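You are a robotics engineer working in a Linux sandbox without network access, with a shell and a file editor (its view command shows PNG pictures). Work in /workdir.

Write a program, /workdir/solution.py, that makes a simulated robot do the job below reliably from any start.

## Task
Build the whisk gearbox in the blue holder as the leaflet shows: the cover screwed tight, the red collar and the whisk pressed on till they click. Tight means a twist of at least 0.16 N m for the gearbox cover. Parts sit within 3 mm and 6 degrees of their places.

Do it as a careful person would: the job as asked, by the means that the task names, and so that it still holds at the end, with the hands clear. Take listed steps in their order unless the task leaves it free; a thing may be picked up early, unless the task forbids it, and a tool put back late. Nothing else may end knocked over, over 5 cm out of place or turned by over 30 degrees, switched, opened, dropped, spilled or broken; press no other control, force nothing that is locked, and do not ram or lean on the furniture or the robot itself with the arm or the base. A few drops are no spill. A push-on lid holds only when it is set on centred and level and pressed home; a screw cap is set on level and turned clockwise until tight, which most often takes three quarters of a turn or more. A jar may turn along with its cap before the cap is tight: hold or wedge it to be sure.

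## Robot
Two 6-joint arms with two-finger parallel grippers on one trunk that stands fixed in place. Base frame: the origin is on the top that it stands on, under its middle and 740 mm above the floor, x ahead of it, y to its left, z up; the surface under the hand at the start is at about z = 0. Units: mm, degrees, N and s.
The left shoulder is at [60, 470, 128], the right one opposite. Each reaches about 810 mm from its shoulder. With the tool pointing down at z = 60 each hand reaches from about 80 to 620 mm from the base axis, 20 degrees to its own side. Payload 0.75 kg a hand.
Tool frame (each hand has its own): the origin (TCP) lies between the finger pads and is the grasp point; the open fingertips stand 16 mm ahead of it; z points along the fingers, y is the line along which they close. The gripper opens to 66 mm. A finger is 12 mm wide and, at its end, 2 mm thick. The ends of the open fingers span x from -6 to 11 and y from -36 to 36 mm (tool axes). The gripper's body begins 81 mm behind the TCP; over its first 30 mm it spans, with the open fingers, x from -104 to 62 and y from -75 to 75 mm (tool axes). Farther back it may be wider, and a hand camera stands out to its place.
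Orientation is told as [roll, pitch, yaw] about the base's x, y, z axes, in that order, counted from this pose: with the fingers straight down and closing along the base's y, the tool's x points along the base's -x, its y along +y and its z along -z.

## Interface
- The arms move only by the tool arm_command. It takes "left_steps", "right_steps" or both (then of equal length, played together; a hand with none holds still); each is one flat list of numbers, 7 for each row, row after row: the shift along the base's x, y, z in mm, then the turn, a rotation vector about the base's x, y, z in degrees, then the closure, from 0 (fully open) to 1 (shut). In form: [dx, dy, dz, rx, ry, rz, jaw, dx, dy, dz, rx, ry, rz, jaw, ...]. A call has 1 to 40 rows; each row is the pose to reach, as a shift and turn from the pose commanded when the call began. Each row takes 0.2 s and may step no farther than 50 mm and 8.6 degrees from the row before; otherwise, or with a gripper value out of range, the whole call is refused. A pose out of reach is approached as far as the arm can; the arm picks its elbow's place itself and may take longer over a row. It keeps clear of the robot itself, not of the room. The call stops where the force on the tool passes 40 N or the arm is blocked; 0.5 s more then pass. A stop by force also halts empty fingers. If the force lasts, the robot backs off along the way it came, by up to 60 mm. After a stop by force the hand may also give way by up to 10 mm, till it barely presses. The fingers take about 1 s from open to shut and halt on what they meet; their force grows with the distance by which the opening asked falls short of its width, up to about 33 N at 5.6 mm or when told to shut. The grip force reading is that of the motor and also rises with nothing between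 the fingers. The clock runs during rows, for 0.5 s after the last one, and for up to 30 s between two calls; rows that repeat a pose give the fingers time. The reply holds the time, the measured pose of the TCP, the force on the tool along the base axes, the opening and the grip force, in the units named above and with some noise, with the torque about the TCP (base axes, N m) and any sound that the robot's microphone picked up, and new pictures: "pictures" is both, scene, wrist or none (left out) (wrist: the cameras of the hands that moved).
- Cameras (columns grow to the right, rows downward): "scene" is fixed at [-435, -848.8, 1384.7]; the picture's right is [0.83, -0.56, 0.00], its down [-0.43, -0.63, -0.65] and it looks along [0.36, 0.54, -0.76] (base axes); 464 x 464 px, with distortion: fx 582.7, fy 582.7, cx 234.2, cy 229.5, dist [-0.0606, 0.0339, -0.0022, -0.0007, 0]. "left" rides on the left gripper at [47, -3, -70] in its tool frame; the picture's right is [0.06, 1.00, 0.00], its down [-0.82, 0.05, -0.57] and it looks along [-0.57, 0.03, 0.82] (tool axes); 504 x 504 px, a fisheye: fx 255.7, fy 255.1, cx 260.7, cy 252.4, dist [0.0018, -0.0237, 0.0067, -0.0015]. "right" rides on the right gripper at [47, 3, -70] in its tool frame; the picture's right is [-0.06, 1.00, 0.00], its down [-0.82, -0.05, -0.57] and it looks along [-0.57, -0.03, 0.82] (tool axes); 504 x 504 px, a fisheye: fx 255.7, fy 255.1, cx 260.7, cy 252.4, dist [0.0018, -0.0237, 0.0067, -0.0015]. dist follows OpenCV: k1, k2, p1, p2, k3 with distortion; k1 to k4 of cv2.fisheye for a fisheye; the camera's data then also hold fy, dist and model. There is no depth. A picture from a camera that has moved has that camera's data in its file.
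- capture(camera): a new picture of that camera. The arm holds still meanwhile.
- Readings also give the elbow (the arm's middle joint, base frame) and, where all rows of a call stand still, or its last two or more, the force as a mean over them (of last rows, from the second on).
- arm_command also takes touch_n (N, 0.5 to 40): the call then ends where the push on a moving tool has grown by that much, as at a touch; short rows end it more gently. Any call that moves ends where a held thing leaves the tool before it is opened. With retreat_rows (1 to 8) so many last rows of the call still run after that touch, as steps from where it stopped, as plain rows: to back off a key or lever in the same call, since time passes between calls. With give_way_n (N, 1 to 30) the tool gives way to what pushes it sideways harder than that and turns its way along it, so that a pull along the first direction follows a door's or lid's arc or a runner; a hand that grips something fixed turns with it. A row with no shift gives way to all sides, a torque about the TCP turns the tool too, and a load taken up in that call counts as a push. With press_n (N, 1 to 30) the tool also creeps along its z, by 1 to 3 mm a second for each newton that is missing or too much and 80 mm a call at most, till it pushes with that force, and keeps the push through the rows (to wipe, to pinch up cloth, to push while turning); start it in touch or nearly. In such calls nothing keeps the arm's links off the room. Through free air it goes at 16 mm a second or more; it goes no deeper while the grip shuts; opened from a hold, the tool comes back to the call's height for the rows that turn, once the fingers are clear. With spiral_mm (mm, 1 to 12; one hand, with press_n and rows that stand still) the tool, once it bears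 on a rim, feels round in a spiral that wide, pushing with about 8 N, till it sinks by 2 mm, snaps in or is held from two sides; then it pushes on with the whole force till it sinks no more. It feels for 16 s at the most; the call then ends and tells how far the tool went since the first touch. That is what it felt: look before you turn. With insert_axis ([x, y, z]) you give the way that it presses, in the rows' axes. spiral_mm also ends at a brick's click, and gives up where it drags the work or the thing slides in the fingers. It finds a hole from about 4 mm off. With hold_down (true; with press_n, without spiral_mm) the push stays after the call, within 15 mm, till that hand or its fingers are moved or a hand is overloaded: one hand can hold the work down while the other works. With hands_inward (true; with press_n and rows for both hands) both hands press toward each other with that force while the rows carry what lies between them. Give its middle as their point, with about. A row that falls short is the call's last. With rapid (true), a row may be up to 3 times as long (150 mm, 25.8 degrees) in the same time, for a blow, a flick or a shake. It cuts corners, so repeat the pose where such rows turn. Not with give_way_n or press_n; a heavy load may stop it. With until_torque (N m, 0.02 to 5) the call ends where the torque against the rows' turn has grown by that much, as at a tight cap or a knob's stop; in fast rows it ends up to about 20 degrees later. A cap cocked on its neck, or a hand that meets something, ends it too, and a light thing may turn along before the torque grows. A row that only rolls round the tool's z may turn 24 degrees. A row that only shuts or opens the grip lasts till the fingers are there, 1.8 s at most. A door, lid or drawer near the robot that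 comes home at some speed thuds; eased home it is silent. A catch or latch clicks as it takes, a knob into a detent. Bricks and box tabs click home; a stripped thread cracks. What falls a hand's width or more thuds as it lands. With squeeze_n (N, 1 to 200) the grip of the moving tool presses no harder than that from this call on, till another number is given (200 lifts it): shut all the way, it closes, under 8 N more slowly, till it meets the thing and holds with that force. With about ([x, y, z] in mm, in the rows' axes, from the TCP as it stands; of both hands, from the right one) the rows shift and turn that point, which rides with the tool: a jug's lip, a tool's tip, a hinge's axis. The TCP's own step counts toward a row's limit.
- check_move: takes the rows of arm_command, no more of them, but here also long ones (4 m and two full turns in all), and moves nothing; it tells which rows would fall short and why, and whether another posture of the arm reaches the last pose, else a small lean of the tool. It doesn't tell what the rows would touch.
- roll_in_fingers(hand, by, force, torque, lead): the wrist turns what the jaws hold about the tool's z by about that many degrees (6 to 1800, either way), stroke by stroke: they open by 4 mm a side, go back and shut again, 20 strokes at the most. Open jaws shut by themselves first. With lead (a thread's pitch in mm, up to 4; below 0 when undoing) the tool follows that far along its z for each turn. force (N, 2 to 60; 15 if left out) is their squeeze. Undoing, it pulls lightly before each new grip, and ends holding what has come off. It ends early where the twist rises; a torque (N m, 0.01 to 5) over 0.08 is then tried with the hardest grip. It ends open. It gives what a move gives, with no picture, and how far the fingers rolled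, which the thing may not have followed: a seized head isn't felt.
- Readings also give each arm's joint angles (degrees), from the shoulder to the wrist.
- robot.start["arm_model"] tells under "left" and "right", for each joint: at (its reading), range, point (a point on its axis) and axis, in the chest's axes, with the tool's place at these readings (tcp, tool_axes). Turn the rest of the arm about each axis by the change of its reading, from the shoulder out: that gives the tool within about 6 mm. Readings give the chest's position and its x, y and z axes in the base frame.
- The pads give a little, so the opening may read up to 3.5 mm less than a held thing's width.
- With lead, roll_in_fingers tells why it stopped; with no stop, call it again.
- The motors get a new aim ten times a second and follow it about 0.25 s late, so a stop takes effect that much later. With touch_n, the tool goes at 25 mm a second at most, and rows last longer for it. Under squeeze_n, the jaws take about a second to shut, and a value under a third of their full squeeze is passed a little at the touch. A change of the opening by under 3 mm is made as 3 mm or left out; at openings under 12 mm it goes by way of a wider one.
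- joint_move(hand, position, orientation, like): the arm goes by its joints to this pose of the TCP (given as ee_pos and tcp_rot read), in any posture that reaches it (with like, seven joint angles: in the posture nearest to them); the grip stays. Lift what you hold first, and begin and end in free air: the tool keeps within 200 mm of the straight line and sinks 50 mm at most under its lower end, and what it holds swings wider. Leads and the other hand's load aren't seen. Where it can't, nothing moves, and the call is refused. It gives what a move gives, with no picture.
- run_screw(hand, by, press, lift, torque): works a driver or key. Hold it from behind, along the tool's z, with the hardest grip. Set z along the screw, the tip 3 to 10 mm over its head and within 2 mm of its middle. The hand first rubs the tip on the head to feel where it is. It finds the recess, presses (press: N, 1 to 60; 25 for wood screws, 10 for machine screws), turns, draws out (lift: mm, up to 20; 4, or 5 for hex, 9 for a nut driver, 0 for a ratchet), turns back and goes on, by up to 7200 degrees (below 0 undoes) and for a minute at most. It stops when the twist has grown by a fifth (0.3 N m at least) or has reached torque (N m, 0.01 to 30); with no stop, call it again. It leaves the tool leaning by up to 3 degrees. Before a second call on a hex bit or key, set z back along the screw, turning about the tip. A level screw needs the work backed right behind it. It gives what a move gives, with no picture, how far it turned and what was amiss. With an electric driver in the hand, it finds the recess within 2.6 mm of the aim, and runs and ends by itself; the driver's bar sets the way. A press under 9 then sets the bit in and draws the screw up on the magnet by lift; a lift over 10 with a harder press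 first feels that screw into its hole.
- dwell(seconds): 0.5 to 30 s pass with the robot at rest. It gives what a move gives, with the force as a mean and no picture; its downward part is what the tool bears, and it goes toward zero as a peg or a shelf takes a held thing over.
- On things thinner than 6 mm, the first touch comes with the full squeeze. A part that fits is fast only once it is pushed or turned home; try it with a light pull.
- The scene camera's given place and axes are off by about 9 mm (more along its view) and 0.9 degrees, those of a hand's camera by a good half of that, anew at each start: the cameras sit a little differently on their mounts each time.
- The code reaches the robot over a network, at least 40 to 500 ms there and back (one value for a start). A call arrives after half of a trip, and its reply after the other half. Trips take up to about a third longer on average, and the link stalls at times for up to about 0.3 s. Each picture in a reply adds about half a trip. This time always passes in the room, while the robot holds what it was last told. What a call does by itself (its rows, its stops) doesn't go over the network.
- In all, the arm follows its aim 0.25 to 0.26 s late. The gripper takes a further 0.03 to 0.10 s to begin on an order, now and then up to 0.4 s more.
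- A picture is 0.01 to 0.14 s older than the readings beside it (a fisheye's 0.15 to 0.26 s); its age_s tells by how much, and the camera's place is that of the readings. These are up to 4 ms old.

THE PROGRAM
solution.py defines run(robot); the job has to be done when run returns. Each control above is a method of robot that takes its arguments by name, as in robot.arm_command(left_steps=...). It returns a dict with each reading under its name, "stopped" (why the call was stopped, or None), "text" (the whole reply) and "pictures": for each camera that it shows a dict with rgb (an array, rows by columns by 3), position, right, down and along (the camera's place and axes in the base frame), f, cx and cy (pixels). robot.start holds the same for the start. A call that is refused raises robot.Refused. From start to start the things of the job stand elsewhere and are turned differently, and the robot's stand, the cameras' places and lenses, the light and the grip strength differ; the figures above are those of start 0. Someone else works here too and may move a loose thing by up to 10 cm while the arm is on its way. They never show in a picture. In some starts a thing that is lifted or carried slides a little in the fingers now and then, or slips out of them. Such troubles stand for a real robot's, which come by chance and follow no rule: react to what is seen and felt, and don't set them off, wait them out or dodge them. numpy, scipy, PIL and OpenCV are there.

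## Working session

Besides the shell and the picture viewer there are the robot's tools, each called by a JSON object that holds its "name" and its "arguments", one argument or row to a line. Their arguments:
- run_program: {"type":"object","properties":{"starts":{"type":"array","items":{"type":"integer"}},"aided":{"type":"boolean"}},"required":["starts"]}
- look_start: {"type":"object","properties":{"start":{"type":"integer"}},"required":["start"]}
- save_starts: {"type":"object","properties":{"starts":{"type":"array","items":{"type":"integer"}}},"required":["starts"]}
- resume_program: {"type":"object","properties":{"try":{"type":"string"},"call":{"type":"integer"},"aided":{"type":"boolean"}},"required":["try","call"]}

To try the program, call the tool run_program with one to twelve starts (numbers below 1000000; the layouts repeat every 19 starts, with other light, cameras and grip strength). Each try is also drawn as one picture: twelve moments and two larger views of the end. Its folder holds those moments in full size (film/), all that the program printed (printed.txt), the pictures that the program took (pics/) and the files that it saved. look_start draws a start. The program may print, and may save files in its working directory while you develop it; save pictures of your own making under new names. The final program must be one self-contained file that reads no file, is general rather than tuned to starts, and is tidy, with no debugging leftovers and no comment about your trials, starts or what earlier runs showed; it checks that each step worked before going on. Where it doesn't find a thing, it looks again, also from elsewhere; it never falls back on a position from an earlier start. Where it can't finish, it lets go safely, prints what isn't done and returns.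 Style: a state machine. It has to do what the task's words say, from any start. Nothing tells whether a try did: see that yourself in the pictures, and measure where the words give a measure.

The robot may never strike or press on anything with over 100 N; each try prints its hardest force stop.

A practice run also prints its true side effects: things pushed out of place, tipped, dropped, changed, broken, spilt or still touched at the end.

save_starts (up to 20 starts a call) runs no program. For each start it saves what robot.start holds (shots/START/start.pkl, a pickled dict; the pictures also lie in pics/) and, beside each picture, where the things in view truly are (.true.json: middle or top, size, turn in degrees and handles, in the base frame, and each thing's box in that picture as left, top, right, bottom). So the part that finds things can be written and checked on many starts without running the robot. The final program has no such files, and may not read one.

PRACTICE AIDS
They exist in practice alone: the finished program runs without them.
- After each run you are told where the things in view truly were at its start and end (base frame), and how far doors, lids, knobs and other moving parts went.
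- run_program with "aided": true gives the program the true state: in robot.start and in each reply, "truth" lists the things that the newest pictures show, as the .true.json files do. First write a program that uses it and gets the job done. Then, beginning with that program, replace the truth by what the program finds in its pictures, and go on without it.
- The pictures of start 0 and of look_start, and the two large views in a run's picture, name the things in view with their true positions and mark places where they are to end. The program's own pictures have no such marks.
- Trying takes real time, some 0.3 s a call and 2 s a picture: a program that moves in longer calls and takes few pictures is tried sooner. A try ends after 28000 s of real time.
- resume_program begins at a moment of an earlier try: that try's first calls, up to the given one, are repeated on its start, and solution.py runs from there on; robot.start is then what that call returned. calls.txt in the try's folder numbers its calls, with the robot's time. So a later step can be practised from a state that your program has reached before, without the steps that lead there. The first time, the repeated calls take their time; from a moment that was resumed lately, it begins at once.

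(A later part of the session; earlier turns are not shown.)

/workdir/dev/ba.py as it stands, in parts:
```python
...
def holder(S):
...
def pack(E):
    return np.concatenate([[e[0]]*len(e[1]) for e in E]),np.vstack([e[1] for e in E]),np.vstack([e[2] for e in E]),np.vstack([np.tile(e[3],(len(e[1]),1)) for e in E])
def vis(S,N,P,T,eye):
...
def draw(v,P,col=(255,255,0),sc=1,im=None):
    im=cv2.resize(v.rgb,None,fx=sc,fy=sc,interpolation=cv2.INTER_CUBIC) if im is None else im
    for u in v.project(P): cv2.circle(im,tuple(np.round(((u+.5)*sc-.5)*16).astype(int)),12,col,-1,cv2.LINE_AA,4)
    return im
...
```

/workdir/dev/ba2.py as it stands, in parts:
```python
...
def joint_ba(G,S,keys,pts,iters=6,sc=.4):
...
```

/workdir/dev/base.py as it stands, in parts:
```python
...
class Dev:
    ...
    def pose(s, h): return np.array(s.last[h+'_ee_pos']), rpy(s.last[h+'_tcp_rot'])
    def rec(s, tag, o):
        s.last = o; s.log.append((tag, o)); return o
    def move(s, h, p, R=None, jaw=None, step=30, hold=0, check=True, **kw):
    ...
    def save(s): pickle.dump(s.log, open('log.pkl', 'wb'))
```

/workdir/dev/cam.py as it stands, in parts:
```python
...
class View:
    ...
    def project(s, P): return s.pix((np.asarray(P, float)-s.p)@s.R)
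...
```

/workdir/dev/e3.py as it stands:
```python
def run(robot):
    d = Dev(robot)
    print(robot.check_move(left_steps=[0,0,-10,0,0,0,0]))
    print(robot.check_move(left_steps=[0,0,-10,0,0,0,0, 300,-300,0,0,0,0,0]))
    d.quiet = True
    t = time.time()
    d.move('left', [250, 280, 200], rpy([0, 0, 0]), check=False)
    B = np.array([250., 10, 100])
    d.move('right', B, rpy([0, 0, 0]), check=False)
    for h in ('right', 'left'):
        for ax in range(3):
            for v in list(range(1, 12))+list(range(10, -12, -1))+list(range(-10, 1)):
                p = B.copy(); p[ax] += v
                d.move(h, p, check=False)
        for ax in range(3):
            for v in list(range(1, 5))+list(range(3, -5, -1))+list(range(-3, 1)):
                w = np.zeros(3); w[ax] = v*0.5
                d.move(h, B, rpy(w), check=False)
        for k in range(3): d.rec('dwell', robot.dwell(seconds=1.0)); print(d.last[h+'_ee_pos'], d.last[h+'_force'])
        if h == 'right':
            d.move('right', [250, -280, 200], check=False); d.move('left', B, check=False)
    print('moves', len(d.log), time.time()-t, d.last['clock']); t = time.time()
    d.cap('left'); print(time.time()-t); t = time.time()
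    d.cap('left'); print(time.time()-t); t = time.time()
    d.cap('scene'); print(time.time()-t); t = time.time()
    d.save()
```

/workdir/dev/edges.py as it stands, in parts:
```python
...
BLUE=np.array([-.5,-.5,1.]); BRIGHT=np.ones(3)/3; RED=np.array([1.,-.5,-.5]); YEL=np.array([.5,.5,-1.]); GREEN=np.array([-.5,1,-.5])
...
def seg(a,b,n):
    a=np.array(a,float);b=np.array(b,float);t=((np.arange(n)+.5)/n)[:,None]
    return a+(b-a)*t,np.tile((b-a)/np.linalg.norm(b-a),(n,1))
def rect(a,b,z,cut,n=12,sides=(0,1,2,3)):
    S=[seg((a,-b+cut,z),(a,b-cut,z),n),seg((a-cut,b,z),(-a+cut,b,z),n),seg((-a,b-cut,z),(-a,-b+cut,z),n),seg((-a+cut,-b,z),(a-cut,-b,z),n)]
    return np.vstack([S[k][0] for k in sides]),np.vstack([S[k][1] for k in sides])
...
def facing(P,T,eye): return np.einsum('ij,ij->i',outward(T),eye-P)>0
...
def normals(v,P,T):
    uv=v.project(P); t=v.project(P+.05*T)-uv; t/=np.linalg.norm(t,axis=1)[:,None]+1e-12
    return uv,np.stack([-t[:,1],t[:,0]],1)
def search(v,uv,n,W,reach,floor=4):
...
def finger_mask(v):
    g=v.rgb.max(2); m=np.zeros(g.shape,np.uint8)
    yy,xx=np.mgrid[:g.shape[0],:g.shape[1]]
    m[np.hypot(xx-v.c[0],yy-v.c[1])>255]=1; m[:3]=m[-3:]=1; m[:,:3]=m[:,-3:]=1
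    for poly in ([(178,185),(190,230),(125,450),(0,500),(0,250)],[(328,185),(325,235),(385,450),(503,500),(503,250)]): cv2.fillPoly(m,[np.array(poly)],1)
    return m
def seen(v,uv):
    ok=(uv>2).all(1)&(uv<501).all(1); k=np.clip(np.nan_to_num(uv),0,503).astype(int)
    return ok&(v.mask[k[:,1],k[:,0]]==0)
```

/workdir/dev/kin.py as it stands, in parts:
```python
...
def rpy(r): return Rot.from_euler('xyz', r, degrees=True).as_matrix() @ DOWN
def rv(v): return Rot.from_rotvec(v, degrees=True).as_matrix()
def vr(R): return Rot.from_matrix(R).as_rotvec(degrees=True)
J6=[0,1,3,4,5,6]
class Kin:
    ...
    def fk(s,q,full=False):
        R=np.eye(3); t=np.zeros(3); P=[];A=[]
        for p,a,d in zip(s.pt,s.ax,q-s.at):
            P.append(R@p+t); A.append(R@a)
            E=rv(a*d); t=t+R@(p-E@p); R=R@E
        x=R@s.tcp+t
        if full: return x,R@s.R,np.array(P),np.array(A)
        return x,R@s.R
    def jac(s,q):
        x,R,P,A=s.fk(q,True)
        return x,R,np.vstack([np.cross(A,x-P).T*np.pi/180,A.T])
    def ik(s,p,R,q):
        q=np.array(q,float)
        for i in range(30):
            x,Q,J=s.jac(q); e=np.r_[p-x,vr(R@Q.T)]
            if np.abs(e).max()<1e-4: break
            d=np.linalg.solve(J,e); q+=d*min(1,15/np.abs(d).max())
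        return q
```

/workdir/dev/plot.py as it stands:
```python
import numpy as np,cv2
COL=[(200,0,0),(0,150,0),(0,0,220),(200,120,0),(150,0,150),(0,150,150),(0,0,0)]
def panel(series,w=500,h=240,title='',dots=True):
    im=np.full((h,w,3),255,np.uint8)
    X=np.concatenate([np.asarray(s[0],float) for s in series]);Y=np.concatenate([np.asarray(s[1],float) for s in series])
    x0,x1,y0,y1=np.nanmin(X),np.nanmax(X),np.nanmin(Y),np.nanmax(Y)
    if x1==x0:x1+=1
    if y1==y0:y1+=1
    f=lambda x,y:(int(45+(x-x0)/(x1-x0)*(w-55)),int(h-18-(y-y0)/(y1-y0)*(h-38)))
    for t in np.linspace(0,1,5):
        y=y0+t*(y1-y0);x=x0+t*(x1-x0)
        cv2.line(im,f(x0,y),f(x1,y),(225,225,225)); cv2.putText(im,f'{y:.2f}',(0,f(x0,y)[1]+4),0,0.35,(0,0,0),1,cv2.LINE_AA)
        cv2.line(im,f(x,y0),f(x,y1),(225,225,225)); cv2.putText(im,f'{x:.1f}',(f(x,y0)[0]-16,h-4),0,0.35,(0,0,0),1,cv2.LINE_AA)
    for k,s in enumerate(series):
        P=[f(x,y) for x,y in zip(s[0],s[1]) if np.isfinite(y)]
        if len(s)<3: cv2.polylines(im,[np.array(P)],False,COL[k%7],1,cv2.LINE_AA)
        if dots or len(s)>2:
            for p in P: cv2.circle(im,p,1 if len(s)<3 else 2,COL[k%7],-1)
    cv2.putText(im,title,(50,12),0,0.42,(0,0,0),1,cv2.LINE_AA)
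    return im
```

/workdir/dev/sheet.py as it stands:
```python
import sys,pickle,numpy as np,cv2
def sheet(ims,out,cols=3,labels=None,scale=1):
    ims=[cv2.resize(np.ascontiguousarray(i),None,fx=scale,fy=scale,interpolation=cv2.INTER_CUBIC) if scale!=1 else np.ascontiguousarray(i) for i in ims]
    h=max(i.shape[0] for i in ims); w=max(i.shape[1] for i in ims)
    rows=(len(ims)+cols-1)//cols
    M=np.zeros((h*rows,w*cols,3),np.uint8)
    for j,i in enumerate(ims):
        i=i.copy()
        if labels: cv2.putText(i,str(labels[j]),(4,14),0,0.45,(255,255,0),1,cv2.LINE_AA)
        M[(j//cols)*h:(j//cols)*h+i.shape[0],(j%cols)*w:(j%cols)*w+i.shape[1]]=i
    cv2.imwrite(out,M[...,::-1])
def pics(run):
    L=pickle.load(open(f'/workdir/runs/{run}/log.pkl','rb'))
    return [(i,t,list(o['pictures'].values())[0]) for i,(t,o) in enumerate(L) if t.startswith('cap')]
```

View /workdir/v/a.png

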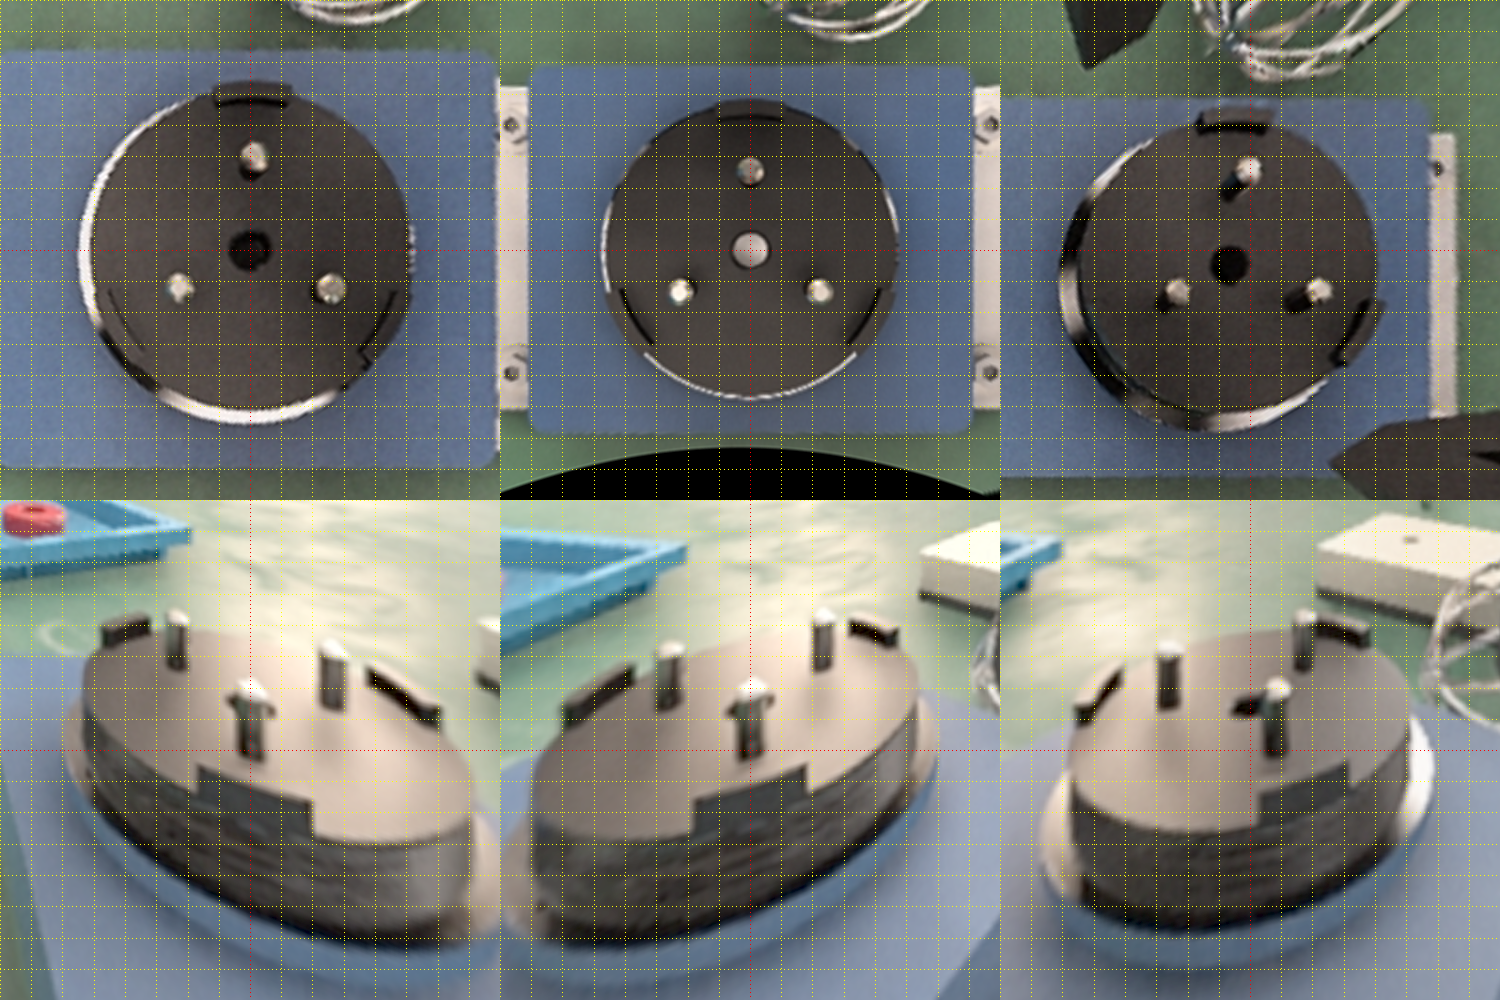

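```bash
cd /workdir
cd dev; cat > ba3.py <<'EOF'
from ba2 import *
S,PO=pickle.load(open('ba2.pkl','rb'))
for k in ('z','pz','rz','dz'): S[k]-=1
S.update(ox=250.,oy=10.,bx=178.,by=244.,bt=-72.,wx=217.,wy=-244.25,wt=-109.,ta=110.,tb=105.,tz=16.,wa=110.,wb=105.,wz=16.)
def place(P,x,y,t): return P@rv([0,0,t]).T+[x,y,0]
def scene(S):
    N,P,T,W=pack(holder(S)); P=P+[250,10,0]; E=[]
    for n,k,a,b,z,w in (('bt','b','ta','tb','tz',BLUE),('wt','w','wa','wb','wz',RED+BRIGHT)):
        p,t=rect(S[a],S[b],S[z],4,24); E.append((n,place(p,S[k+'x'],S[k+'y'],S[k+'t']),place(t,0,0,S[k+'t']),w))
    n,p,t,w=pack(E)
    return np.r_[N,n],np.r_[P,p],np.r_[T,t],np.r_[W,w]
def fit(v,S,reaches,sp=15,sr=3):
    N,P,T,W=scene(S); O=np.array([250,10,0]); H=~np.isin(N,['bt','wt']); p0,R0=v.p.copy(),v.R.copy()
    for r in reaches:
        ok=np.ones(len(N),bool); ok[H]=vis(S,N[H],P[H]-O,T[H],v.p-O); ok[~H]=~facing(P[~H],T[~H],v.p)
        ok&=np.linalg.norm(P-v.p,axis=1)<450
        if r>9: ok&=~np.isin(N,['drum','hole'])
        uv,n=normals(v,P,T); ok&=seen(v,uv); off,st=search(v,uv,n,W,r,10); ok&=st>0
        tgt=(uv+off[:,None]*n)[ok]; n=n[ok]; Q=P[ok]; p,R=v.p.copy(),v.R.copy()
        def res(x):
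            v.p=p+x[:3]; v.R=rv(x[3:])@R
            return np.r_[np.einsum('ij,ij->i',v.project(Q)-tgt,n),(v.p-p0)/sp*r/3,vr(v.R@R0.T)/sr*r/3]
        s=least_squares(res,np.zeros(6),loss='cauchy',f_scale=max(.4,r/6)); e=res(s.x)[:-6]
    v.obs=(np.flatnonzero(ok),tgt,n); w=1/(1+(e/.4)**2)
    J=s.jac[:-6]; v.cov=np.sqrt(np.diag(np.linalg.inv(J.T@J/.3**2+1e-4*np.eye(6))))
    return e
if __name__=='__main__':
    V=[]
    for run in ('008_start5','008_start24'):
        L=pickle.load(open(f'../runs/{run}/log.pkl','rb')); last=None
        for i,t,p in pics(run):
            if 'jaw' in t: continue
            v=View(p); v.mask=finger_mask(v); v.id=(run,i); v.tag=t; v.h=list(L[i][1]['pictures'])[0]; v.st=L[i][1]['state']; v.cmd=L[i][1]['cmd']
            if v.id in PO: v.p,v.R=PO[v.id]; v.p=v.p-[0,0,1]; last=v; e=fit(v,S,(5,3))
            else: v.p=v.p0+[0,0,last.p[2]-last.p0[2]]; v.R=last.R@last.R0.T@v.R0; e=fit(v,S,(25,20,12,8,5,3),6,1.5)
            V.append(v)
    for it in range(3):
        G=[v for v in V if v.cov[:3].max()<1.5 and len(v.obs[0])>25]
        joint_ba(G,S,['bx','by','bt','wx','wy','wt','ta','tb','tz','wa','wb','wz'],lambda S:scene(S)[1])
        E=[fit(v,S,(5,3,2),6,1.5) for v in V]
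        print(len(G),np.median([np.median(abs(e)) for e in E]),{k:round(float(x),2) for k,x in S.items() if k[0] in 'btw'})
    for v,e in zip(V,E):
        if v.id[0]=='008_start5' and 'base' not in v.tag: print(v.id[1],v.tag[4:12],len(e),round(np.median(abs(e)),2),v.p-v.p0,vr(v.R@v.R0.T),v.cov)
    pickle.dump((S,[dict(id=v.id,h=v.h,p=v.p,R=v.R,p0=v.p0,R0=v.R0,cov=v.cov,st=v.st,cmd=v.cmd,tag=v.tag,n=len(e),med=np.median(abs(e))) for v,e in zip(V,E)]),open('ba3.pkl','wb'))
EOF
time python3 ba3.py
```

```text
73 nan {'b': 45.93, 'br': 4.0, 'bx': 178.73, 'by': 244.03, 'bt': -72.1, 'wx': 214.49, 'wy': -243.99, 'wt': -108.67, 'ta': 114.17, 'tb': 108.51, 'tz': 18.23, 'wa': 114.82, 'wb': 110.16, 'wz': 16.63}
72 nan {'b': 45.93, 'br': 4.0, 'bx': 177.98, 'by': 244.97, 'bt': -72.01, 'wx': 214.37, 'wy': -243.85, 'wt': -108.67, 'ta': 115.83, 'tb': 110.08, 'tz': 17.22, 'wa': 114.7, 'wb': 110.06, 'wz': 16.74}
72 nan {'b': 45.93, 'br': 4.0, 'bx': 177.96, 'by': 245.07, 'bt': -72.0, 'wx': 214.37, 'wy': -243.83, 'wt': -108.67, 'ta': 115.94, 'tb': 110.12, 'tz': 17.14, 'wa': 114.7, 'wb': 110.06, 'wz': 16.73}
14 wtray 143 0.08 [  5.77  -3.33 -13.09] [ 0.74 -1.57  2.95] [0.71 0.3  0.12 0.05 0.15 0.03]
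16 yellow b 34 0.04 [  0.11  -2.5  -12.2 ] [ 0.27 -2.    3.03] [14.77  7.22  0.96  1.79  2.06  1.53]
17 yellow b 41 0.03 [  3.32  -3.05 -13.47] [ 0.83 -1.61  3.37] [0.2  0.42 0.29 0.11 0.09 0.07]
20 spindle  29 0.03 [  5.78   3.34 -11.79] [ 0.5  -0.87  3.4 ] [60.72  9.72 78.37  7.56  3.24  3.16]
21 spindle  45 0.06 [  7.16   6.02 -11.86] [ 0.54 -0.95  3.33] [0.86 0.25 0.45 0.13 0.19 0.11]
22 spindle  56 0.06 [ 8.99  9.4  -7.43] [-0.7  -1.72  3.25] [0.71 0.53 0.39 0.16 0.14 0.1 ]
25 pin deck 94 0.15 [  5.19   3.52 -10.55] [ 0.46 -0.98  3.51] [0.37 0.36 0.3  0.04 0.1  0.06]
26 pin deck 112 0.27 [ 8.62 -4.79 -3.24] [-0.1  -0.37  4.29] [0.36 0.13 0.28 0.05 0.09 0.05]
27 pin deck 93 0.22 [ 6.67  7.93 -6.64] [ 0.11 -1.91  3.18] [0.38 0.63 0.31 0.04 0.11 0.06]
30 gearbox  32 0.03 [  4.64  -5.52 -12.93] [ 0.64 -1.64  3.31] [0.82 1.41 0.75 0.35 0.32 0.14]
31 gearbox  34 0.04 [  5.93  -3.93 -12.04] [ 0.59 -1.76  3.38] [0.82 0.93 0.55 0.23 0.26 0.11]
32 gearbox  60 0.05 [ 7.98 -1.41 -8.58] [ 0.08 -1.21  3.59] [0.61 0.34 0.34 0.06 0.15 0.06]
58 btray 153 0.1 [ 2.01 -1.64  4.37] [ 1.64 -1.06  2.67] [0.66 0.35 0.11 0.06 0.13 0.03]
59 btray 112 0.09 [ 2.02 -0.3   4.17] [ 1.29 -0.72  2.13] [0.9  0.36 0.21 0.09 0.19 0.05]
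60 white pl 21 0.12 [ 9.11 -2.97  1.19] [ 1.18 -1.65  1.12] [93.41 96.71 38.03 12.68  6.46 17.46]
62 black pl 13 0.04 [ 1.46 -3.44 -0.75] [ 1.22 -1.81  0.97] [97.55 97.92 91.67 18.14 37.71 27.21]
63 black pl 18 0.15 [10.26 -3.33 -0.34] [ 1.14 -1.84  1.02] [98.85 97.82 91.39 15.36 31.63 32.73]
65 brass bu 0 nan [-2.69 -2.78 -5.1 ] [ 1.06 -1.48  1.  ] [100. 100. 100. 100. 100. 100.]
66 brass bu 1 0.0 [-0.86 -6.43 -0.93] [ 1.1  -1.19  1.23] [99.93 99.36 97.32 45.59 92.78 99.91]
68 spindle  0 nan [-2.33 -1.23 -3.57] [ 0.95 -0.59  1.23] [100. 100. 100. 100. 100. 100.]
69 spindle  0 nan [ 0.73 -2.88 -3.17] [ 1.17 -0.92  1.23] [100. 100. 100. 100. 100. 100.]
71 nose col 0 nan [-6.7   0.78  0.23] [ 1.46 -0.87  1.64] [100. 100. 100. 100. 100. 100.]
72 nose col 6 0.03 [-10.18   1.12   5.01] [ 1.12 -1.    1.56] [100.    98.32  97.15  29.93  60.97  79.27]
74 brass pi 0 nan [0.   0.   1.37] [ 0.84 -1.62  2.13] [100. 100. 100. 100. 100. 100.]
75 brass pi 0 nan [0.   0.   1.37] [ 0.84 -1.62  2.13] [100. 100. 100. 100. 100. 100.]
76 brass pi 0 nan [0.   0.   1.37] [ 0.84 -1.62  2.13] [100. 100. 100. 100. 100. 100.]
78 whisk 87 0.12 [-2.92 -1.    1.76] [ 1.32 -0.99  2.79] [0.44 0.25 0.17 0.09 0.18 0.08]
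91 whisk 1 0.0 [ 0.7  -0.22  1.58] [ 0.79 -1.71  2.19] [94.66 99.4  99.47 92.19 69.27 89.25]
92 whisk 41 0.1 [  4.32   1.6  -14.43] [ 0.6  -1.45  3.19] [1.44 0.67 0.35 0.17 0.63 0.51]
93 whisk 1 0.0 [ 2.04 -0.54  1.91] [ 0.74 -1.8   2.24] [91.88 99.11 99.11 92.61 71.01 91.08]
numpy/_core/fromnumeric.py:3860: RuntimeWarning: Mean of empty slice.
  return _methods._mean(a, axis=axis, dtype=dtype,
numpy/_core/_methods.py:144: RuntimeWarning: invalid value encountered in scalar divide
  ret = ret.dtype.type(ret / rcount)

real	0m15.372s
user	0m14.696s
sys	0m0.651s
```

```bash
cd /workdir/dev; sed -i 's/ta=110.,tb=105.,tz=16.,wa=110.,wb=105.,wz=16./ta=116.,tb=110.,tz=16.5,wa=116.,wb=110.,wz=16.5/; s/np.median(\[np.median(abs(e))/np.nanmedian([np.median(abs(e))/' ba3.py; python3 -W ignore ba3.py | cut -c1-200 | awk 'NR<4 || NR%3==0'; cat > model.py <<'EOF'
from cam import *
import pickle
from scipy.optimize import least_squares
np.set_printoptions(precision=2,suppress=True,linewidth=200)
S,D=pickle.load(open('ba3.pkl','rb'))
def torque(k,q):
    x,R,P,A=k.fk(q,True)
    M=[(.8,(P[1]+P[2])/2,1),(.35,(P[2]+P[3])/2,2),(.4,(P[3]+P[4])/2,3),(.12,(P[4]+P[5])/2,4),(.7,P[5]+R@[0,0,20],5)]
    return np.array([sum(m*9.81*np.dot(A[j],np.cross((c-P[j])/1000,[0,0,-1])) for m,c,l in M if l>=j) for j in range(6)])
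for run in ('008_start5','008_start24'):
    st=pickle.load(open(f'../runs/{run}/log.pkl','rb'))[0][1]
    for h in ('right','left'):
        k=Kin(st,h); G=[d for d in D if d['id'][0]==run and d['h']==h and d['cov'][:3].max()<1 and d['med']<.2]
        for d in G:
            p=np.array(d['st'][h+'_ee_pos']); R=rpy(d['st'][h+'_tcp_rot']); d['q']=k.ik(p,R,np.array(d['st'][h+'_joint angles'])[J6])
            d['mp']=R.T@(d['p0']-p); d['mR']=R.T@d['R0']; d['tau']=torque(k,d['q']); d['e']=k.ik(*d['cmd'][1:],d['q'])-d['q']
        for name,n in (('off',12),('sag',15),('sag+err',21)):
            def res(x,prior=True):
                x=np.r_[x,np.zeros(21-len(x))]; out=[]
                for d in G:
                    q=d['q']+x[:6]+np.array([0,x[12],x[13],0,x[14],0])*d['tau']+x[15:21]*d['e']; p,R=k.fk(q)
                    out.append(np.r_[p+R@(d['mp']+x[6:9])-d['p'],vr(R@rv(x[9:12])@d['mR']@d['R'].T)])
                out=np.array(out)
                return np.r_[(out/np.hypot([d['cov'] for d in G],[.3]*3+[.1]*3)).ravel(),x[:6]/3,x[6:9]/6,x[9:12]/.6,x[12:]/2] if prior else out
            s=least_squares(res,np.zeros(n),loss='soft_l1'); o=res(s.x,False)
            print(run,h,name,len(G),'rms',o.std(0),'\n     ',s.x)
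EOF
python3 model.py
```

```text
74 0.09851787215762198 {'b': 45.93, 'br': 4.0, 'bx': 178.01, 'by': 244.84, 'bt': -72.03, 'wx': 214.36, 'wy': -244.12, 'wt': -108.69, 'ta': 115.74, 'tb': 109.99, 'tz': 17.33, 'wa': 114.97, 'wb': 110.14
74 0.09816004683527657 {'b': 45.93, 'br': 4.0, 'bx': 177.96, 'by': 245.06, 'bt': -72.0, 'wx': 214.33, 'wy': -244.07, 'wt': -108.68, 'ta': 115.9, 'tb': 110.11, 'tz': 17.15, 'wa': 114.96, 'wb': 110.12, 
74 0.0996244559424964 {'b': 45.93, 'br': 4.0, 'bx': 177.95, 'by': 245.05, 'bt': -72.0, 'wx': 214.33, 'wy': -244.08, 'wt': -108.68, 'ta': 115.91, 'tb': 110.11, 'tz': 17.15, 'wa': 114.95, 'wb': 110.12, 
17 yellow b 41 0.03 [  3.4   -3.03 -13.36] [ 0.79 -1.56  3.39] [0.2  0.42 0.29 0.11 0.09 0.07]
22 spindle  56 0.06 [ 8.95  9.26 -7.42] [-0.7  -1.73  3.25] [0.72 0.53 0.39 0.16 0.14 0.1 ]
27 pin deck 93 0.25 [ 6.58  7.68 -6.66] [ 0.12 -1.92  3.17] [0.38 0.63 0.31 0.04 0.11 0.06]
32 gearbox  60 0.07 [ 7.71 -1.72 -8.26] [ 0.08 -1.18  3.57] [0.61 0.35 0.34 0.07 0.15 0.06]
60 white pl 30 0.08 [ 1.8  -0.03  3.3 ] [ 1.14 -2.04  0.85] [96.03  9.52 16.43  0.36 18.21  9.24]
65 brass bu 18 0.04 [-1.2   1.43  2.04] [ 1.23 -1.11  1.18] [4.18 5.51 5.18 1.14 2.68 1.03]
69 spindle  25 0.05 [ 1.08 -2.05  3.13] [ 1.36 -0.68  1.43] [1.17 1.25 0.19 0.27 0.35 0.32]
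74 brass pi 0 nan [0.   0.   1.37] [ 0.84 -1.62  2.13] [100. 100. 100. 100. 100. 100.]
78 whisk 87 0.12 [-2.92 -1.    1.76] [ 1.32 -0.99  2.79] [0.44 0.25 0.17 0.09 0.18 0.08]
93 whisk 0 nan [ 5.48 -0.45  1.81] [ 0.76 -1.76  2.22] [100. 100. 100. 100. 100. 100.]
008_start5 right off 19 rms [0.83 1.17 0.95 0.21 0.13 0.14] 
      [ 0.82  0.38  0.28 -1.17 -1.32 -1.97 -5.84 -3.05  9.36 -0.5  -0.24 -0.02]
008_start5 right sag 19 rms [0.91 0.91 0.69 0.23 0.15 0.13] 
      [ 0.82 -0.63  0.75 -1.14 -0.96 -1.98 -6.29 -2.97 12.2  -0.45 -0.17 -0.04  0.1  -0.17  0.66]
008_start5 right sag+err 19 rms [0.87 0.85 0.65 0.22 0.15 0.13] 
      [ 0.83 -0.62  0.61 -1.17 -1.09 -2.   -5.97 -3.35 12.22 -0.35 -0.07 -0.03  0.1  -0.14  0.41  0.06 -0.01 -0.04 -0.13 -0.12  0.02]
008_start5 left off 14 rms [0.37 0.62 0.65 0.13 0.08 0.08] 
      [ 0.47  0.69 -1.35 -1.66  1.43  3.11  1.08  1.15 -1.63  0.26 -0.18 -0.09]
008_start5 left sag 14 rms [0.36 0.61 0.62 0.11 0.07 0.08] 
      [ 0.47  0.73 -0.91 -1.67  1.59  3.11  1.09  1.15 -0.92  0.26 -0.18 -0.09 -0.01 -0.15  0.88]
008_start5 left sag+err 14 rms [0.29 0.6  0.52 0.12 0.07 0.08] 
      [ 0.48  0.84 -0.77 -1.68  1.58  3.09  1.11  1.15 -0.8   0.2  -0.13 -0.09 -0.03 -0.2   0.85 -0.08  0.01 -0.07 -0.12 -0.07 -0.08]
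008_start24 right off 21 rms [1.02 1.19 0.93 0.21 0.19 0.16] 
      [ 0.82  0.35  0.29 -1.19 -1.31 -1.9  -1.76  0.58 -2.66  0.11 -0.13 -0.03]
008_start24 right sag 21 rms [1.13 1.11 0.66 0.2  0.19 0.14] 
      [ 0.82 -0.52  0.71 -1.15 -0.92 -1.9  -1.99  0.62  0.13  0.15 -0.08 -0.04  0.09 -0.17  1.17]
008_start24 right sag+err 21 rms [1.06 1.07 0.69 0.16 0.19 0.13] 
      [ 0.81 -0.62  0.24 -1.17 -1.09 -1.92 -1.53  0.12  0.86  0.41  0.13 -0.05  0.09 -0.06  0.71  0.05 -0.03 -0.09 -0.24 -0.3  -0.05]
008_start24 left off 13 rms [1.3  0.46 0.42 0.34 0.24 0.1 ] 
      [ 0.5   0.6  -1.21 -1.71  1.32  2.41 -2.7   0.98 -7.11  0.4   0.18 -0.08]
008_start24 left sag 13 rms [1.45 0.33 0.4  0.37 0.21 0.1 ] 
      [ 0.5   0.46 -2.25 -1.71  1.36  2.41 -2.75  0.97 -6.83  0.4   0.17 -0.08  0.02  0.28 -0.13]
008_start24 left sag+err 13 rms [1.46 0.32 0.38 0.37 0.21 0.1 ] 
      [ 0.5   0.46 -2.25 -1.71  1.35  2.41 -2.77  1.   -6.73  0.38  0.2  -0.08  0.01  0.29 -0.14 -0.03  0.01  0.02 -0.04  0.01 -0.  ]
```

```bash
cd /workdir/dev
python3 -c "
from sheet import *
from cam import *
P={i:p for i,t,p in pics('008_start24')}
g=lambda a:(255*(a/255.)**0.5).astype(np.uint8)
ims=[]
for i in (81,85):
    im=cv2.resize(g(P[i]['rgb'])[170:430,120:400],None,fx=2.7,fy=2.7,interpolation=cv2.INTER_CUBIC)
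    for x in range(120,400,20): im[::5,int((x-120+.5)*2.7)]=(255,0,0); cv2.putText(im,str(x),(int((x-120)*2.7),10),0,.35,(255,0,0))
    for y in range(180,430,20): im[int((y-170+.5)*2.7),::5]=(255,0,0); cv2.putText(im,str(y),(0,int((y-170)*2.7)),0,.35,(255,0,0))
    ims.append(im)
sheet(ims,'../v/a.png',2)
"
```

```text
(no output)
```

View /workdir/v/a.png

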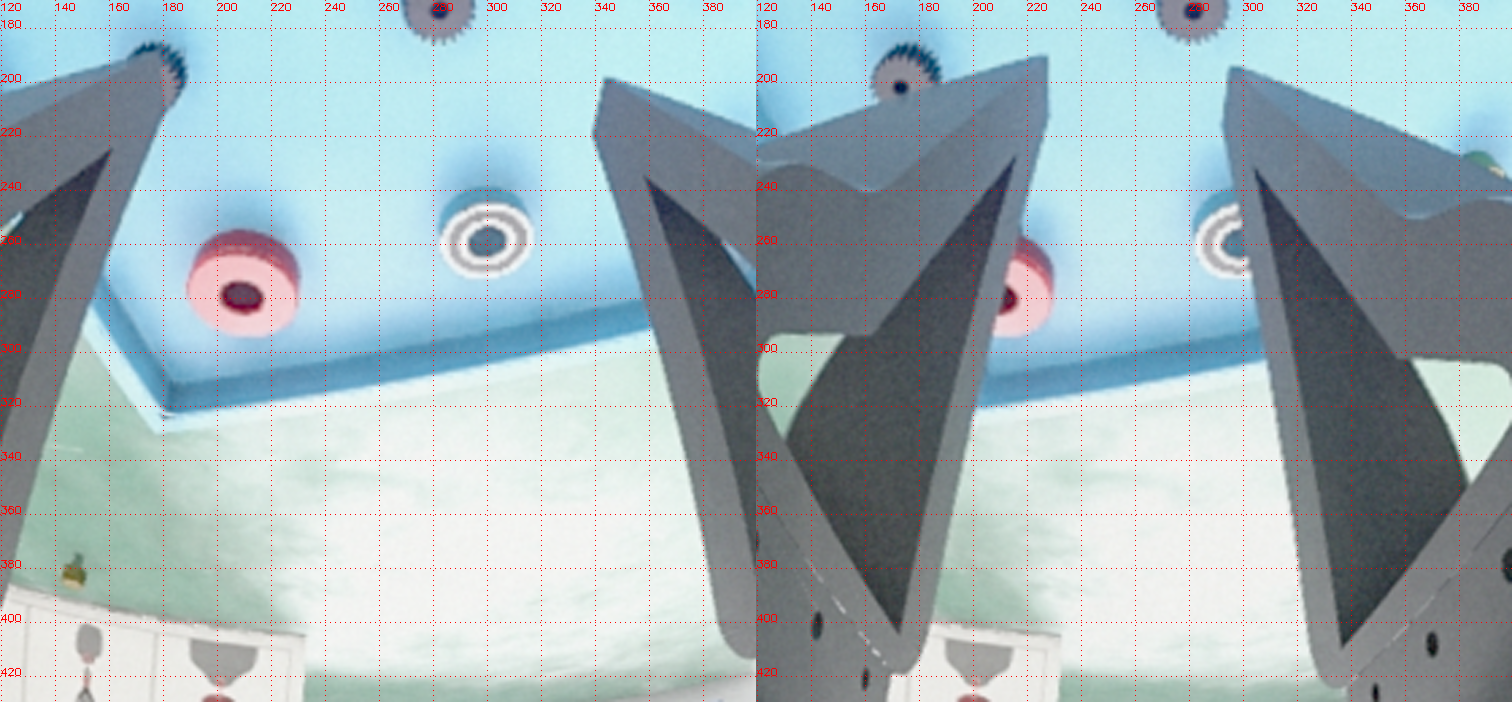

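```bash
cd /workdir/dev; cat > fing.py <<'EOF'
from ba import *
F=dict(ax=5.,ay=0.5,bx=-4.,by=0.,cx=-6.,cy=1.,dx=17.,dy=14.,bz=16.,az=16.)
def finger(F,op):
    P=[];T=[]
    for s in (1,-1):
        A,B,C,D=[np.array([F[k+'x'],s*(op/2+F[k+'y']),z]) for k,z in (('a',F['az']),('b',F['bz']),('c',-40),('d',-15))]
        for a,b,n in ((D,A,14),(A,B,5),(B,C,20)):
            p,t=seg(a+(b-a)*.1,b-(b-a)*.1,n); P.append(p);T.append(t*s)
    return np.vstack(P),np.vstack(T)
def toolview(pic,st,h):
    v=View(pic); R=rpy(st[h+'_tcp_rot']); v.p=R.T@(v.p-st[h+'_ee_pos']); v.R=R.T@v.R; v.p0,v.R0=v.p.copy(),v.R.copy(); v.op=st[h+'_opening']
    v.mask=np.zeros((504,504),np.uint8); return v
if __name__=='__main__':
    OFF={('008_start5','right'):[-5.9,-3.05,10],('008_start5','left'):[1.08,1.15,-1],('008_start24','right'):[-1.8,.6,-1],('008_start24','left'):[-2.7,.98,-7]}
    ROT={('008_start5','right'):[-.45,-.2,0],('008_start5','left'):[.26,-.18,-.09],('008_start24','right'):[.15,-.1,0],('008_start24','left'):[.4,.18,-.08]}
    V=[];K=list(OFF)
    for run in ('008_start5','008_start24'):
        L=pickle.load(open(f'../runs/{run}/log.pkl','rb'))
        for i,t,p in pics(run):
            if 'jaw' in t:
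                h=list(L[i][1]['pictures'])[0]; v=toolview(p,L[i][1]['state'],h); v.g=K.index((run,h))
                if v.op>5: V.append(v)
    keys=[k for k in F if k!='az']; x=np.r_[[F[k] for k in keys],np.array([OFF[k]+ROT[k] for k in K]).ravel()]; x0=x.copy(); nk=len(keys)
    def setp(x):
        for v in V: y=x[nk+6*v.g:][:6]; v.p=v.p0+y[:3]; v.R=rv(y[3:])@v.R0
        return dict(F,**dict(zip(keys,x)))
    for r in (20,15,10,6,4,3,2):
        F=setp(x)
        for v in V:
            P,T=finger(F,v.op); uv,n=normals(v,P,T); off,st=search(v,uv,n,np.tile(-BRIGHT,(len(P),1)),r,20); ok=(st>0)&seen(v,uv); v.obs=(ok,(uv+off[:,None]*n)[ok],n[ok])
        def res(x):
            F=setp(x); return np.concatenate([np.einsum('ij,ij->i',v.project(finger(F,v.op)[0][v.obs[0]])-v.obs[1],v.obs[2]) for v in V]+[((x-x0)[nk:].reshape(-1,6)/[1.5,1.5,50,.5,.5,.5]).ravel(),(x-x0)[:nk]/30*r])
        s=least_squares(res,x,loss='cauchy',f_scale=max(.4,r/6)); x=s.x
        print(r,len(s.fun),np.median(abs(s.fun)))
    F=setp(x); print({k:round(float(a),2) for k,a in F.items()}); print(x[nk:].reshape(-1,6)); print([v.p for v in V[::4]])
    sheet([draw(v,finger(F,v.op)[0])[150:450,60:440] for v in V[::2]],'../v/a.png',4)
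EOF
python3 fing.py
```

```text
20 1259 0.328256617923145
15 1258 0.27914730143637045
10 1244 0.26619929067161263
6 1210 0.23128109072890707
4 1203 0.20596777157916155
3 1201 0.1833975807671765
2 1196 0.17649227088001807
{'ax': 9.21, 'ay': 0.16, 'bx': -1.02, 'by': -0.04, 'cx': -21.27, 'cy': 5.72, 'dx': 14.79, 'dy': 15.85, 'bz': 15.23, 'az': 16.0}
[[-6.3  -3.45  9.05 -0.49 -0.14  0.23]
 [ 1.49  1.01 -2.08  0.15 -0.28 -0.26]
 [-2.44  0.81 -2.58  0.08 -0.01  0.31]
 [-2.26  1.23 -7.6   0.27  0.14  0.37]]
[array([ 41.09,  -0.13, -59.71]), array([ 49.03,  -2.07, -71.96]), array([ 45.35,   3.63, -71.65]), array([ 45.04,  -1.71, -77.61])]
```

View /workdir/v/a.png

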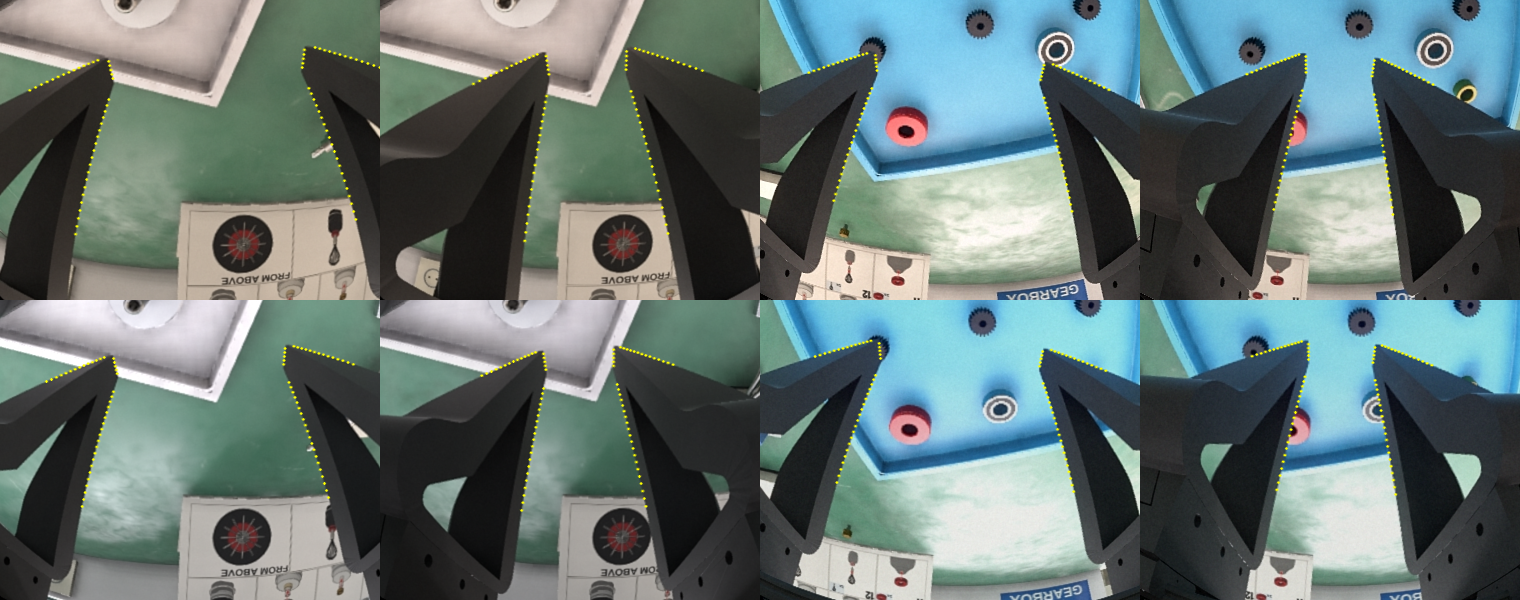

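```bash
cd /workdir
cat > dev/e5.py <<'EOF'
def run(robot):
    np.set_printoptions(precision=1, suppress=True, linewidth=200)
    d = Dev(robot); d.quiet = True; h = 'right'
    d.move('left', [250, 280, 200], rpy([0, 0, 0]), check=False)
    B = np.array([330., -70, 100]) if False else np.array([130., -90, 100])
    d.move(h, B, rpy([0, 0, 60]), check=True)
    k = Kin(robot.start, h); q0 = k.ik(B, rpy([0, 0, 60]), np.array(d.last[h+'_joint angles'])[J6])
    def play(Q, **kw):
        p0, R0 = d.cmd[h]; rows = []
        for q in Q:
            p, R = k.fk(q); rows += list(p-p0)+list(vr(R@R0.T))+[0.0]
        o = d.rec('play', robot.arm_command(**{h+'_steps': [float(v) for v in rows]}, **kw)); d.cmd[h] = (p, R); o['cmd'] = (h, p, R); return o
    def show(tag):
        o = d.last; q = k.ik(*d.pose(h), q0); qc = k.ik(*d.cmd[h], q0)
        print(tag, o['clock'], np.array(o[h+'_ee_pos']), ' '.join('%5.2f' % v for v in q-qc), np.array(o[h+'_force']), o[h+'_wrist_torque'])
    band = np.array([.17, .8, .65, .3, .3, .2])
    for rep in range(2):
        play([q0+band*a for a in (2, 2, -1.6, -1.6, 1.25, 1.25, -1.05, -1.05, 0, 0)]); show('degauss')
        for i in range(5): play([q0]); show('zero1')
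        for i in range(3): play([q0]*4); show('zero4')
        for i in range(3): d.rec('dwell', robot.dwell(seconds=1.0)); show('dwell')
    for rep in range(4):
        play([q0-band*a for a in (4, 4, 3, 2, 1, 0, 0)]); show('up')
    d.rec('dwell', robot.dwell(seconds=2.0)); show('dwell')
    for rep in range(4):
        play([q0+band*a for a in (4, 4, 3, 2, 1, 0, 0)]); show('down')
    d.rec('dwell', robot.dwell(seconds=2.0)); show('dwell')
    d.move(h, [130, -90, 45], check=False); show('low')
    o = d.move(h, [130, -90, 0], check=False, step=5, touch_n=4); show('touch'); print(o['stopped'], [l for l in o['text'].split('\n') if not l.startswith(('left', 'right_', 'chest'))])
    o = d.rec('x', robot.arm_command(right_steps=[0.]*14)); show('zero')
    o = d.rec('x', robot.arm_command(right_steps=[0.]*7*10, press_n=5)); show('press'); print(o['stopped'], [l for l in o['text'].split('\n') if not l.startswith(('left', 'right_', 'chest'))])
    o = d.rec('x', robot.arm_command(right_steps=[0.]*14)); show('zero')
    o = d.rec('x', robot.arm_command(right_steps=[0, 0, 20, 0, 0, 0, 0, 0, 0, 40, 0, 0, 0, 0])); show('up40')
    d.save()
EOF
cat dev/base.py dev/e5.py > solution.py
```

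```text
(no output)
```

{"name": "run_program", "arguments": {
  "starts": [5]
}}

```text
start 5: the program crashed; ended at 2 s after 3 calls; force stops 0; side effects: none; picture: runs/009_start5/film.png
truly, at the start (base frame, mm): brass pinion middle [461.0, 98.0, 9.0], turned 29.0 degrees; yellow bell gear middle [188.0, -182.0, 17.0], turned -109.0 degrees; pin deck middle [156.0, -276.0, 17.0], turned -109.0 degrees; spindle gear middle [278.0, -212.0, 24.0], turned -109.0 degrees; brass bush middle [217.0, 325.0, 9.0], turned -72.0 degrees; spindle bearing middle [237.0, 263.0, 8.0], turned -72.0 degrees; white planet gear middle [99.0, 286.0, 9.0], turned -72.0 degrees; black planet gear middle [158.0, 306.0, 9.0], turned -72.0 degrees; white planet gear middle [119.0, 224.0, 9.0], turned -72.0 degrees; black planet gear middle [178.0, 244.0, 9.0], turned -72.0 degrees; white planet gear middle [140.0, 163.0, 9.0], turned -72.0 degrees; black planet gear middle [199.0, 182.0, 9.0], turned -72.0 degrees; gearbox cover middle [246.0, -307.0, 38.0], turned -109.0 degrees; nose collar middle [258.0, 201.0, 9.0], turned -72.0 degrees; wire whisk middle [347.0, -44.0, 24.0], turned 61.0 degrees; gear base middle [250.0, 10.0, 26.0], turned -90.0 degrees
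truly, at the end (base frame, mm): brass pinion middle [461.0, 98.0, 9.0], turned 29.0 degrees; yellow bell gear middle [188.0, -182.0, 17.0], turned -109.0 degrees; pin deck middle [156.0, -276.0, 17.0], turned -109.0 degrees; spindle gear middle [278.0, -212.0, 24.0], turned -109.0 degrees; brass bush middle [217.0, 325.0, 9.0], turned -72.0 degrees; spindle bearing middle [237.0, 263.0, 8.0], turned -72.0 degrees; white planet gear middle [99.0, 286.0, 9.0], turned -72.0 degrees; black planet gear middle [158.0, 306.0, 9.0], turned -72.0 degrees; white planet gear middle [119.0, 224.0, 9.0], turned -72.0 degrees; black planet gear middle [178.0, 244.0, 9.0], turned -72.0 degrees; white planet gear middle [140.0, 163.0, 9.0], turned -72.0 degrees; black planet gear middle [199.0, 182.0, 9.0], turned -72.0 degrees; gearbox cover middle [246.0, -307.0, 38.0], turned -109.0 degrees; nose collar middle [258.0, 201.0, 9.0], turned -72.0 degrees; wire whisk middle [347.0, -44.0, 24.0], turned 61.0 degrees; blue gear tray middle [178.0, 244.0, 8.0], turned -72.0 degrees
SKIP right [130. -90. 100.] right hand would fall short: row 9 (row 9: the arm would meet the robot's body; short by 20.0 mm and 5.0 degrees; no clear posture reaches the last pose from here; it does with the tool turned by [-4.0, 14.0, 0.0] degrees about the base axes)
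Traceback (most recent call last):
  File "solution.py", line 50, in run
    play([q0+band*a for a in (2, 2, -1.6, -1.6, 1.25, 1.25, -1.05, -1.05, 0, 0)]); show('degauss')
    ~~~~^^^^^^^^^^^^^^^^^^^^^^^^^^^^^^^^^^^^^^^^^^^^^^^^^^^^^^^^^^^^^^^^^^^^^^^^^
  File "solution.py", line 44, in play
    o = d.rec('play', robot.arm_command(**{h+'_steps': [float(v) for v in rows]}, **kw)); d.cmd[h] = (p, R); o['cmd'] = (h, p, R); return o
                      ~~~~~~~~~~~~~~~~~^^^^^^^^^^^^^^^^^^^^^^^^^^^^^^^^^^^^^^^^^^^^^^^^
Refused: row 1 steps farther than a row can; nothing moved
```

```bash
cd /workdir; head -36 runs/009_start5/printed.txt
```

```text
SKIP right [130. -90. 100.] right hand would fall short: row 9 (row 9: the arm would meet the robot's body; short by 20.0 mm and 5.0 degrees; no clear posture reaches the last pose from here; it does with the tool turned by [-4.0, 14.0, 0.0] degrees about the base axes)
Traceback (most recent call last):
  File "solution.py", line 50, in run
    play([q0+band*a for a in (2, 2, -1.6, -1.6, 1.25, 1.25, -1.05, -1.05, 0, 0)]); show('degauss')
    ~~~~^^^^^^^^^^^^^^^^^^^^^^^^^^^^^^^^^^^^^^^^^^^^^^^^^^^^^^^^^^^^^^^^^^^^^^^^^
  File "solution.py", line 44, in play
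    o = d.rec('play', robot.arm_command(**{h+'_steps': [float(v) for v in rows]}, **kw)); d.cmd[h] = (p, R); o['cmd'] = (h, p, R); return o
                      ~~~~~~~~~~~~~~~~~^^^^^^^^^^^^^^^^^^^^^^^^^^^^^^^^^^^^^^^^^^^^^^^^
Refused: row 1 steps farther than a row can; nothing moved
```

```bash
cd /workdir; python3 - <<'EOF'
s=open('dev/e5.py').read()
s=s.replace("h = 'right'","h = 'left'").replace("d.move('left', [250, 280, 200]","d.move('right', [250, -280, 200]").replace("np.array([330., -70, 100]) if False else np.array([130., -90, 100])","np.array([160., 70, 100]) * [0, 0, 1] + [330, 115, 0]").replace("[0, 0, 60]","[0, 0, -70]").replace("[130, -90,","[330, 115,").replace("right_steps","left_steps").replace("('left', 'right_', 'chest')","('left_', 'right_', 'chest', 'left joints', 'clock')")
s=s.replace("def run(robot):","def run(robot):\n    import sys; sys.stdout = open('out.txt', 'w', buffering=1)")
open('dev/e5.py','w').write(s)
EOF
cat dev/base.py dev/e5.py > solution.py
```

```text
(no output)
```

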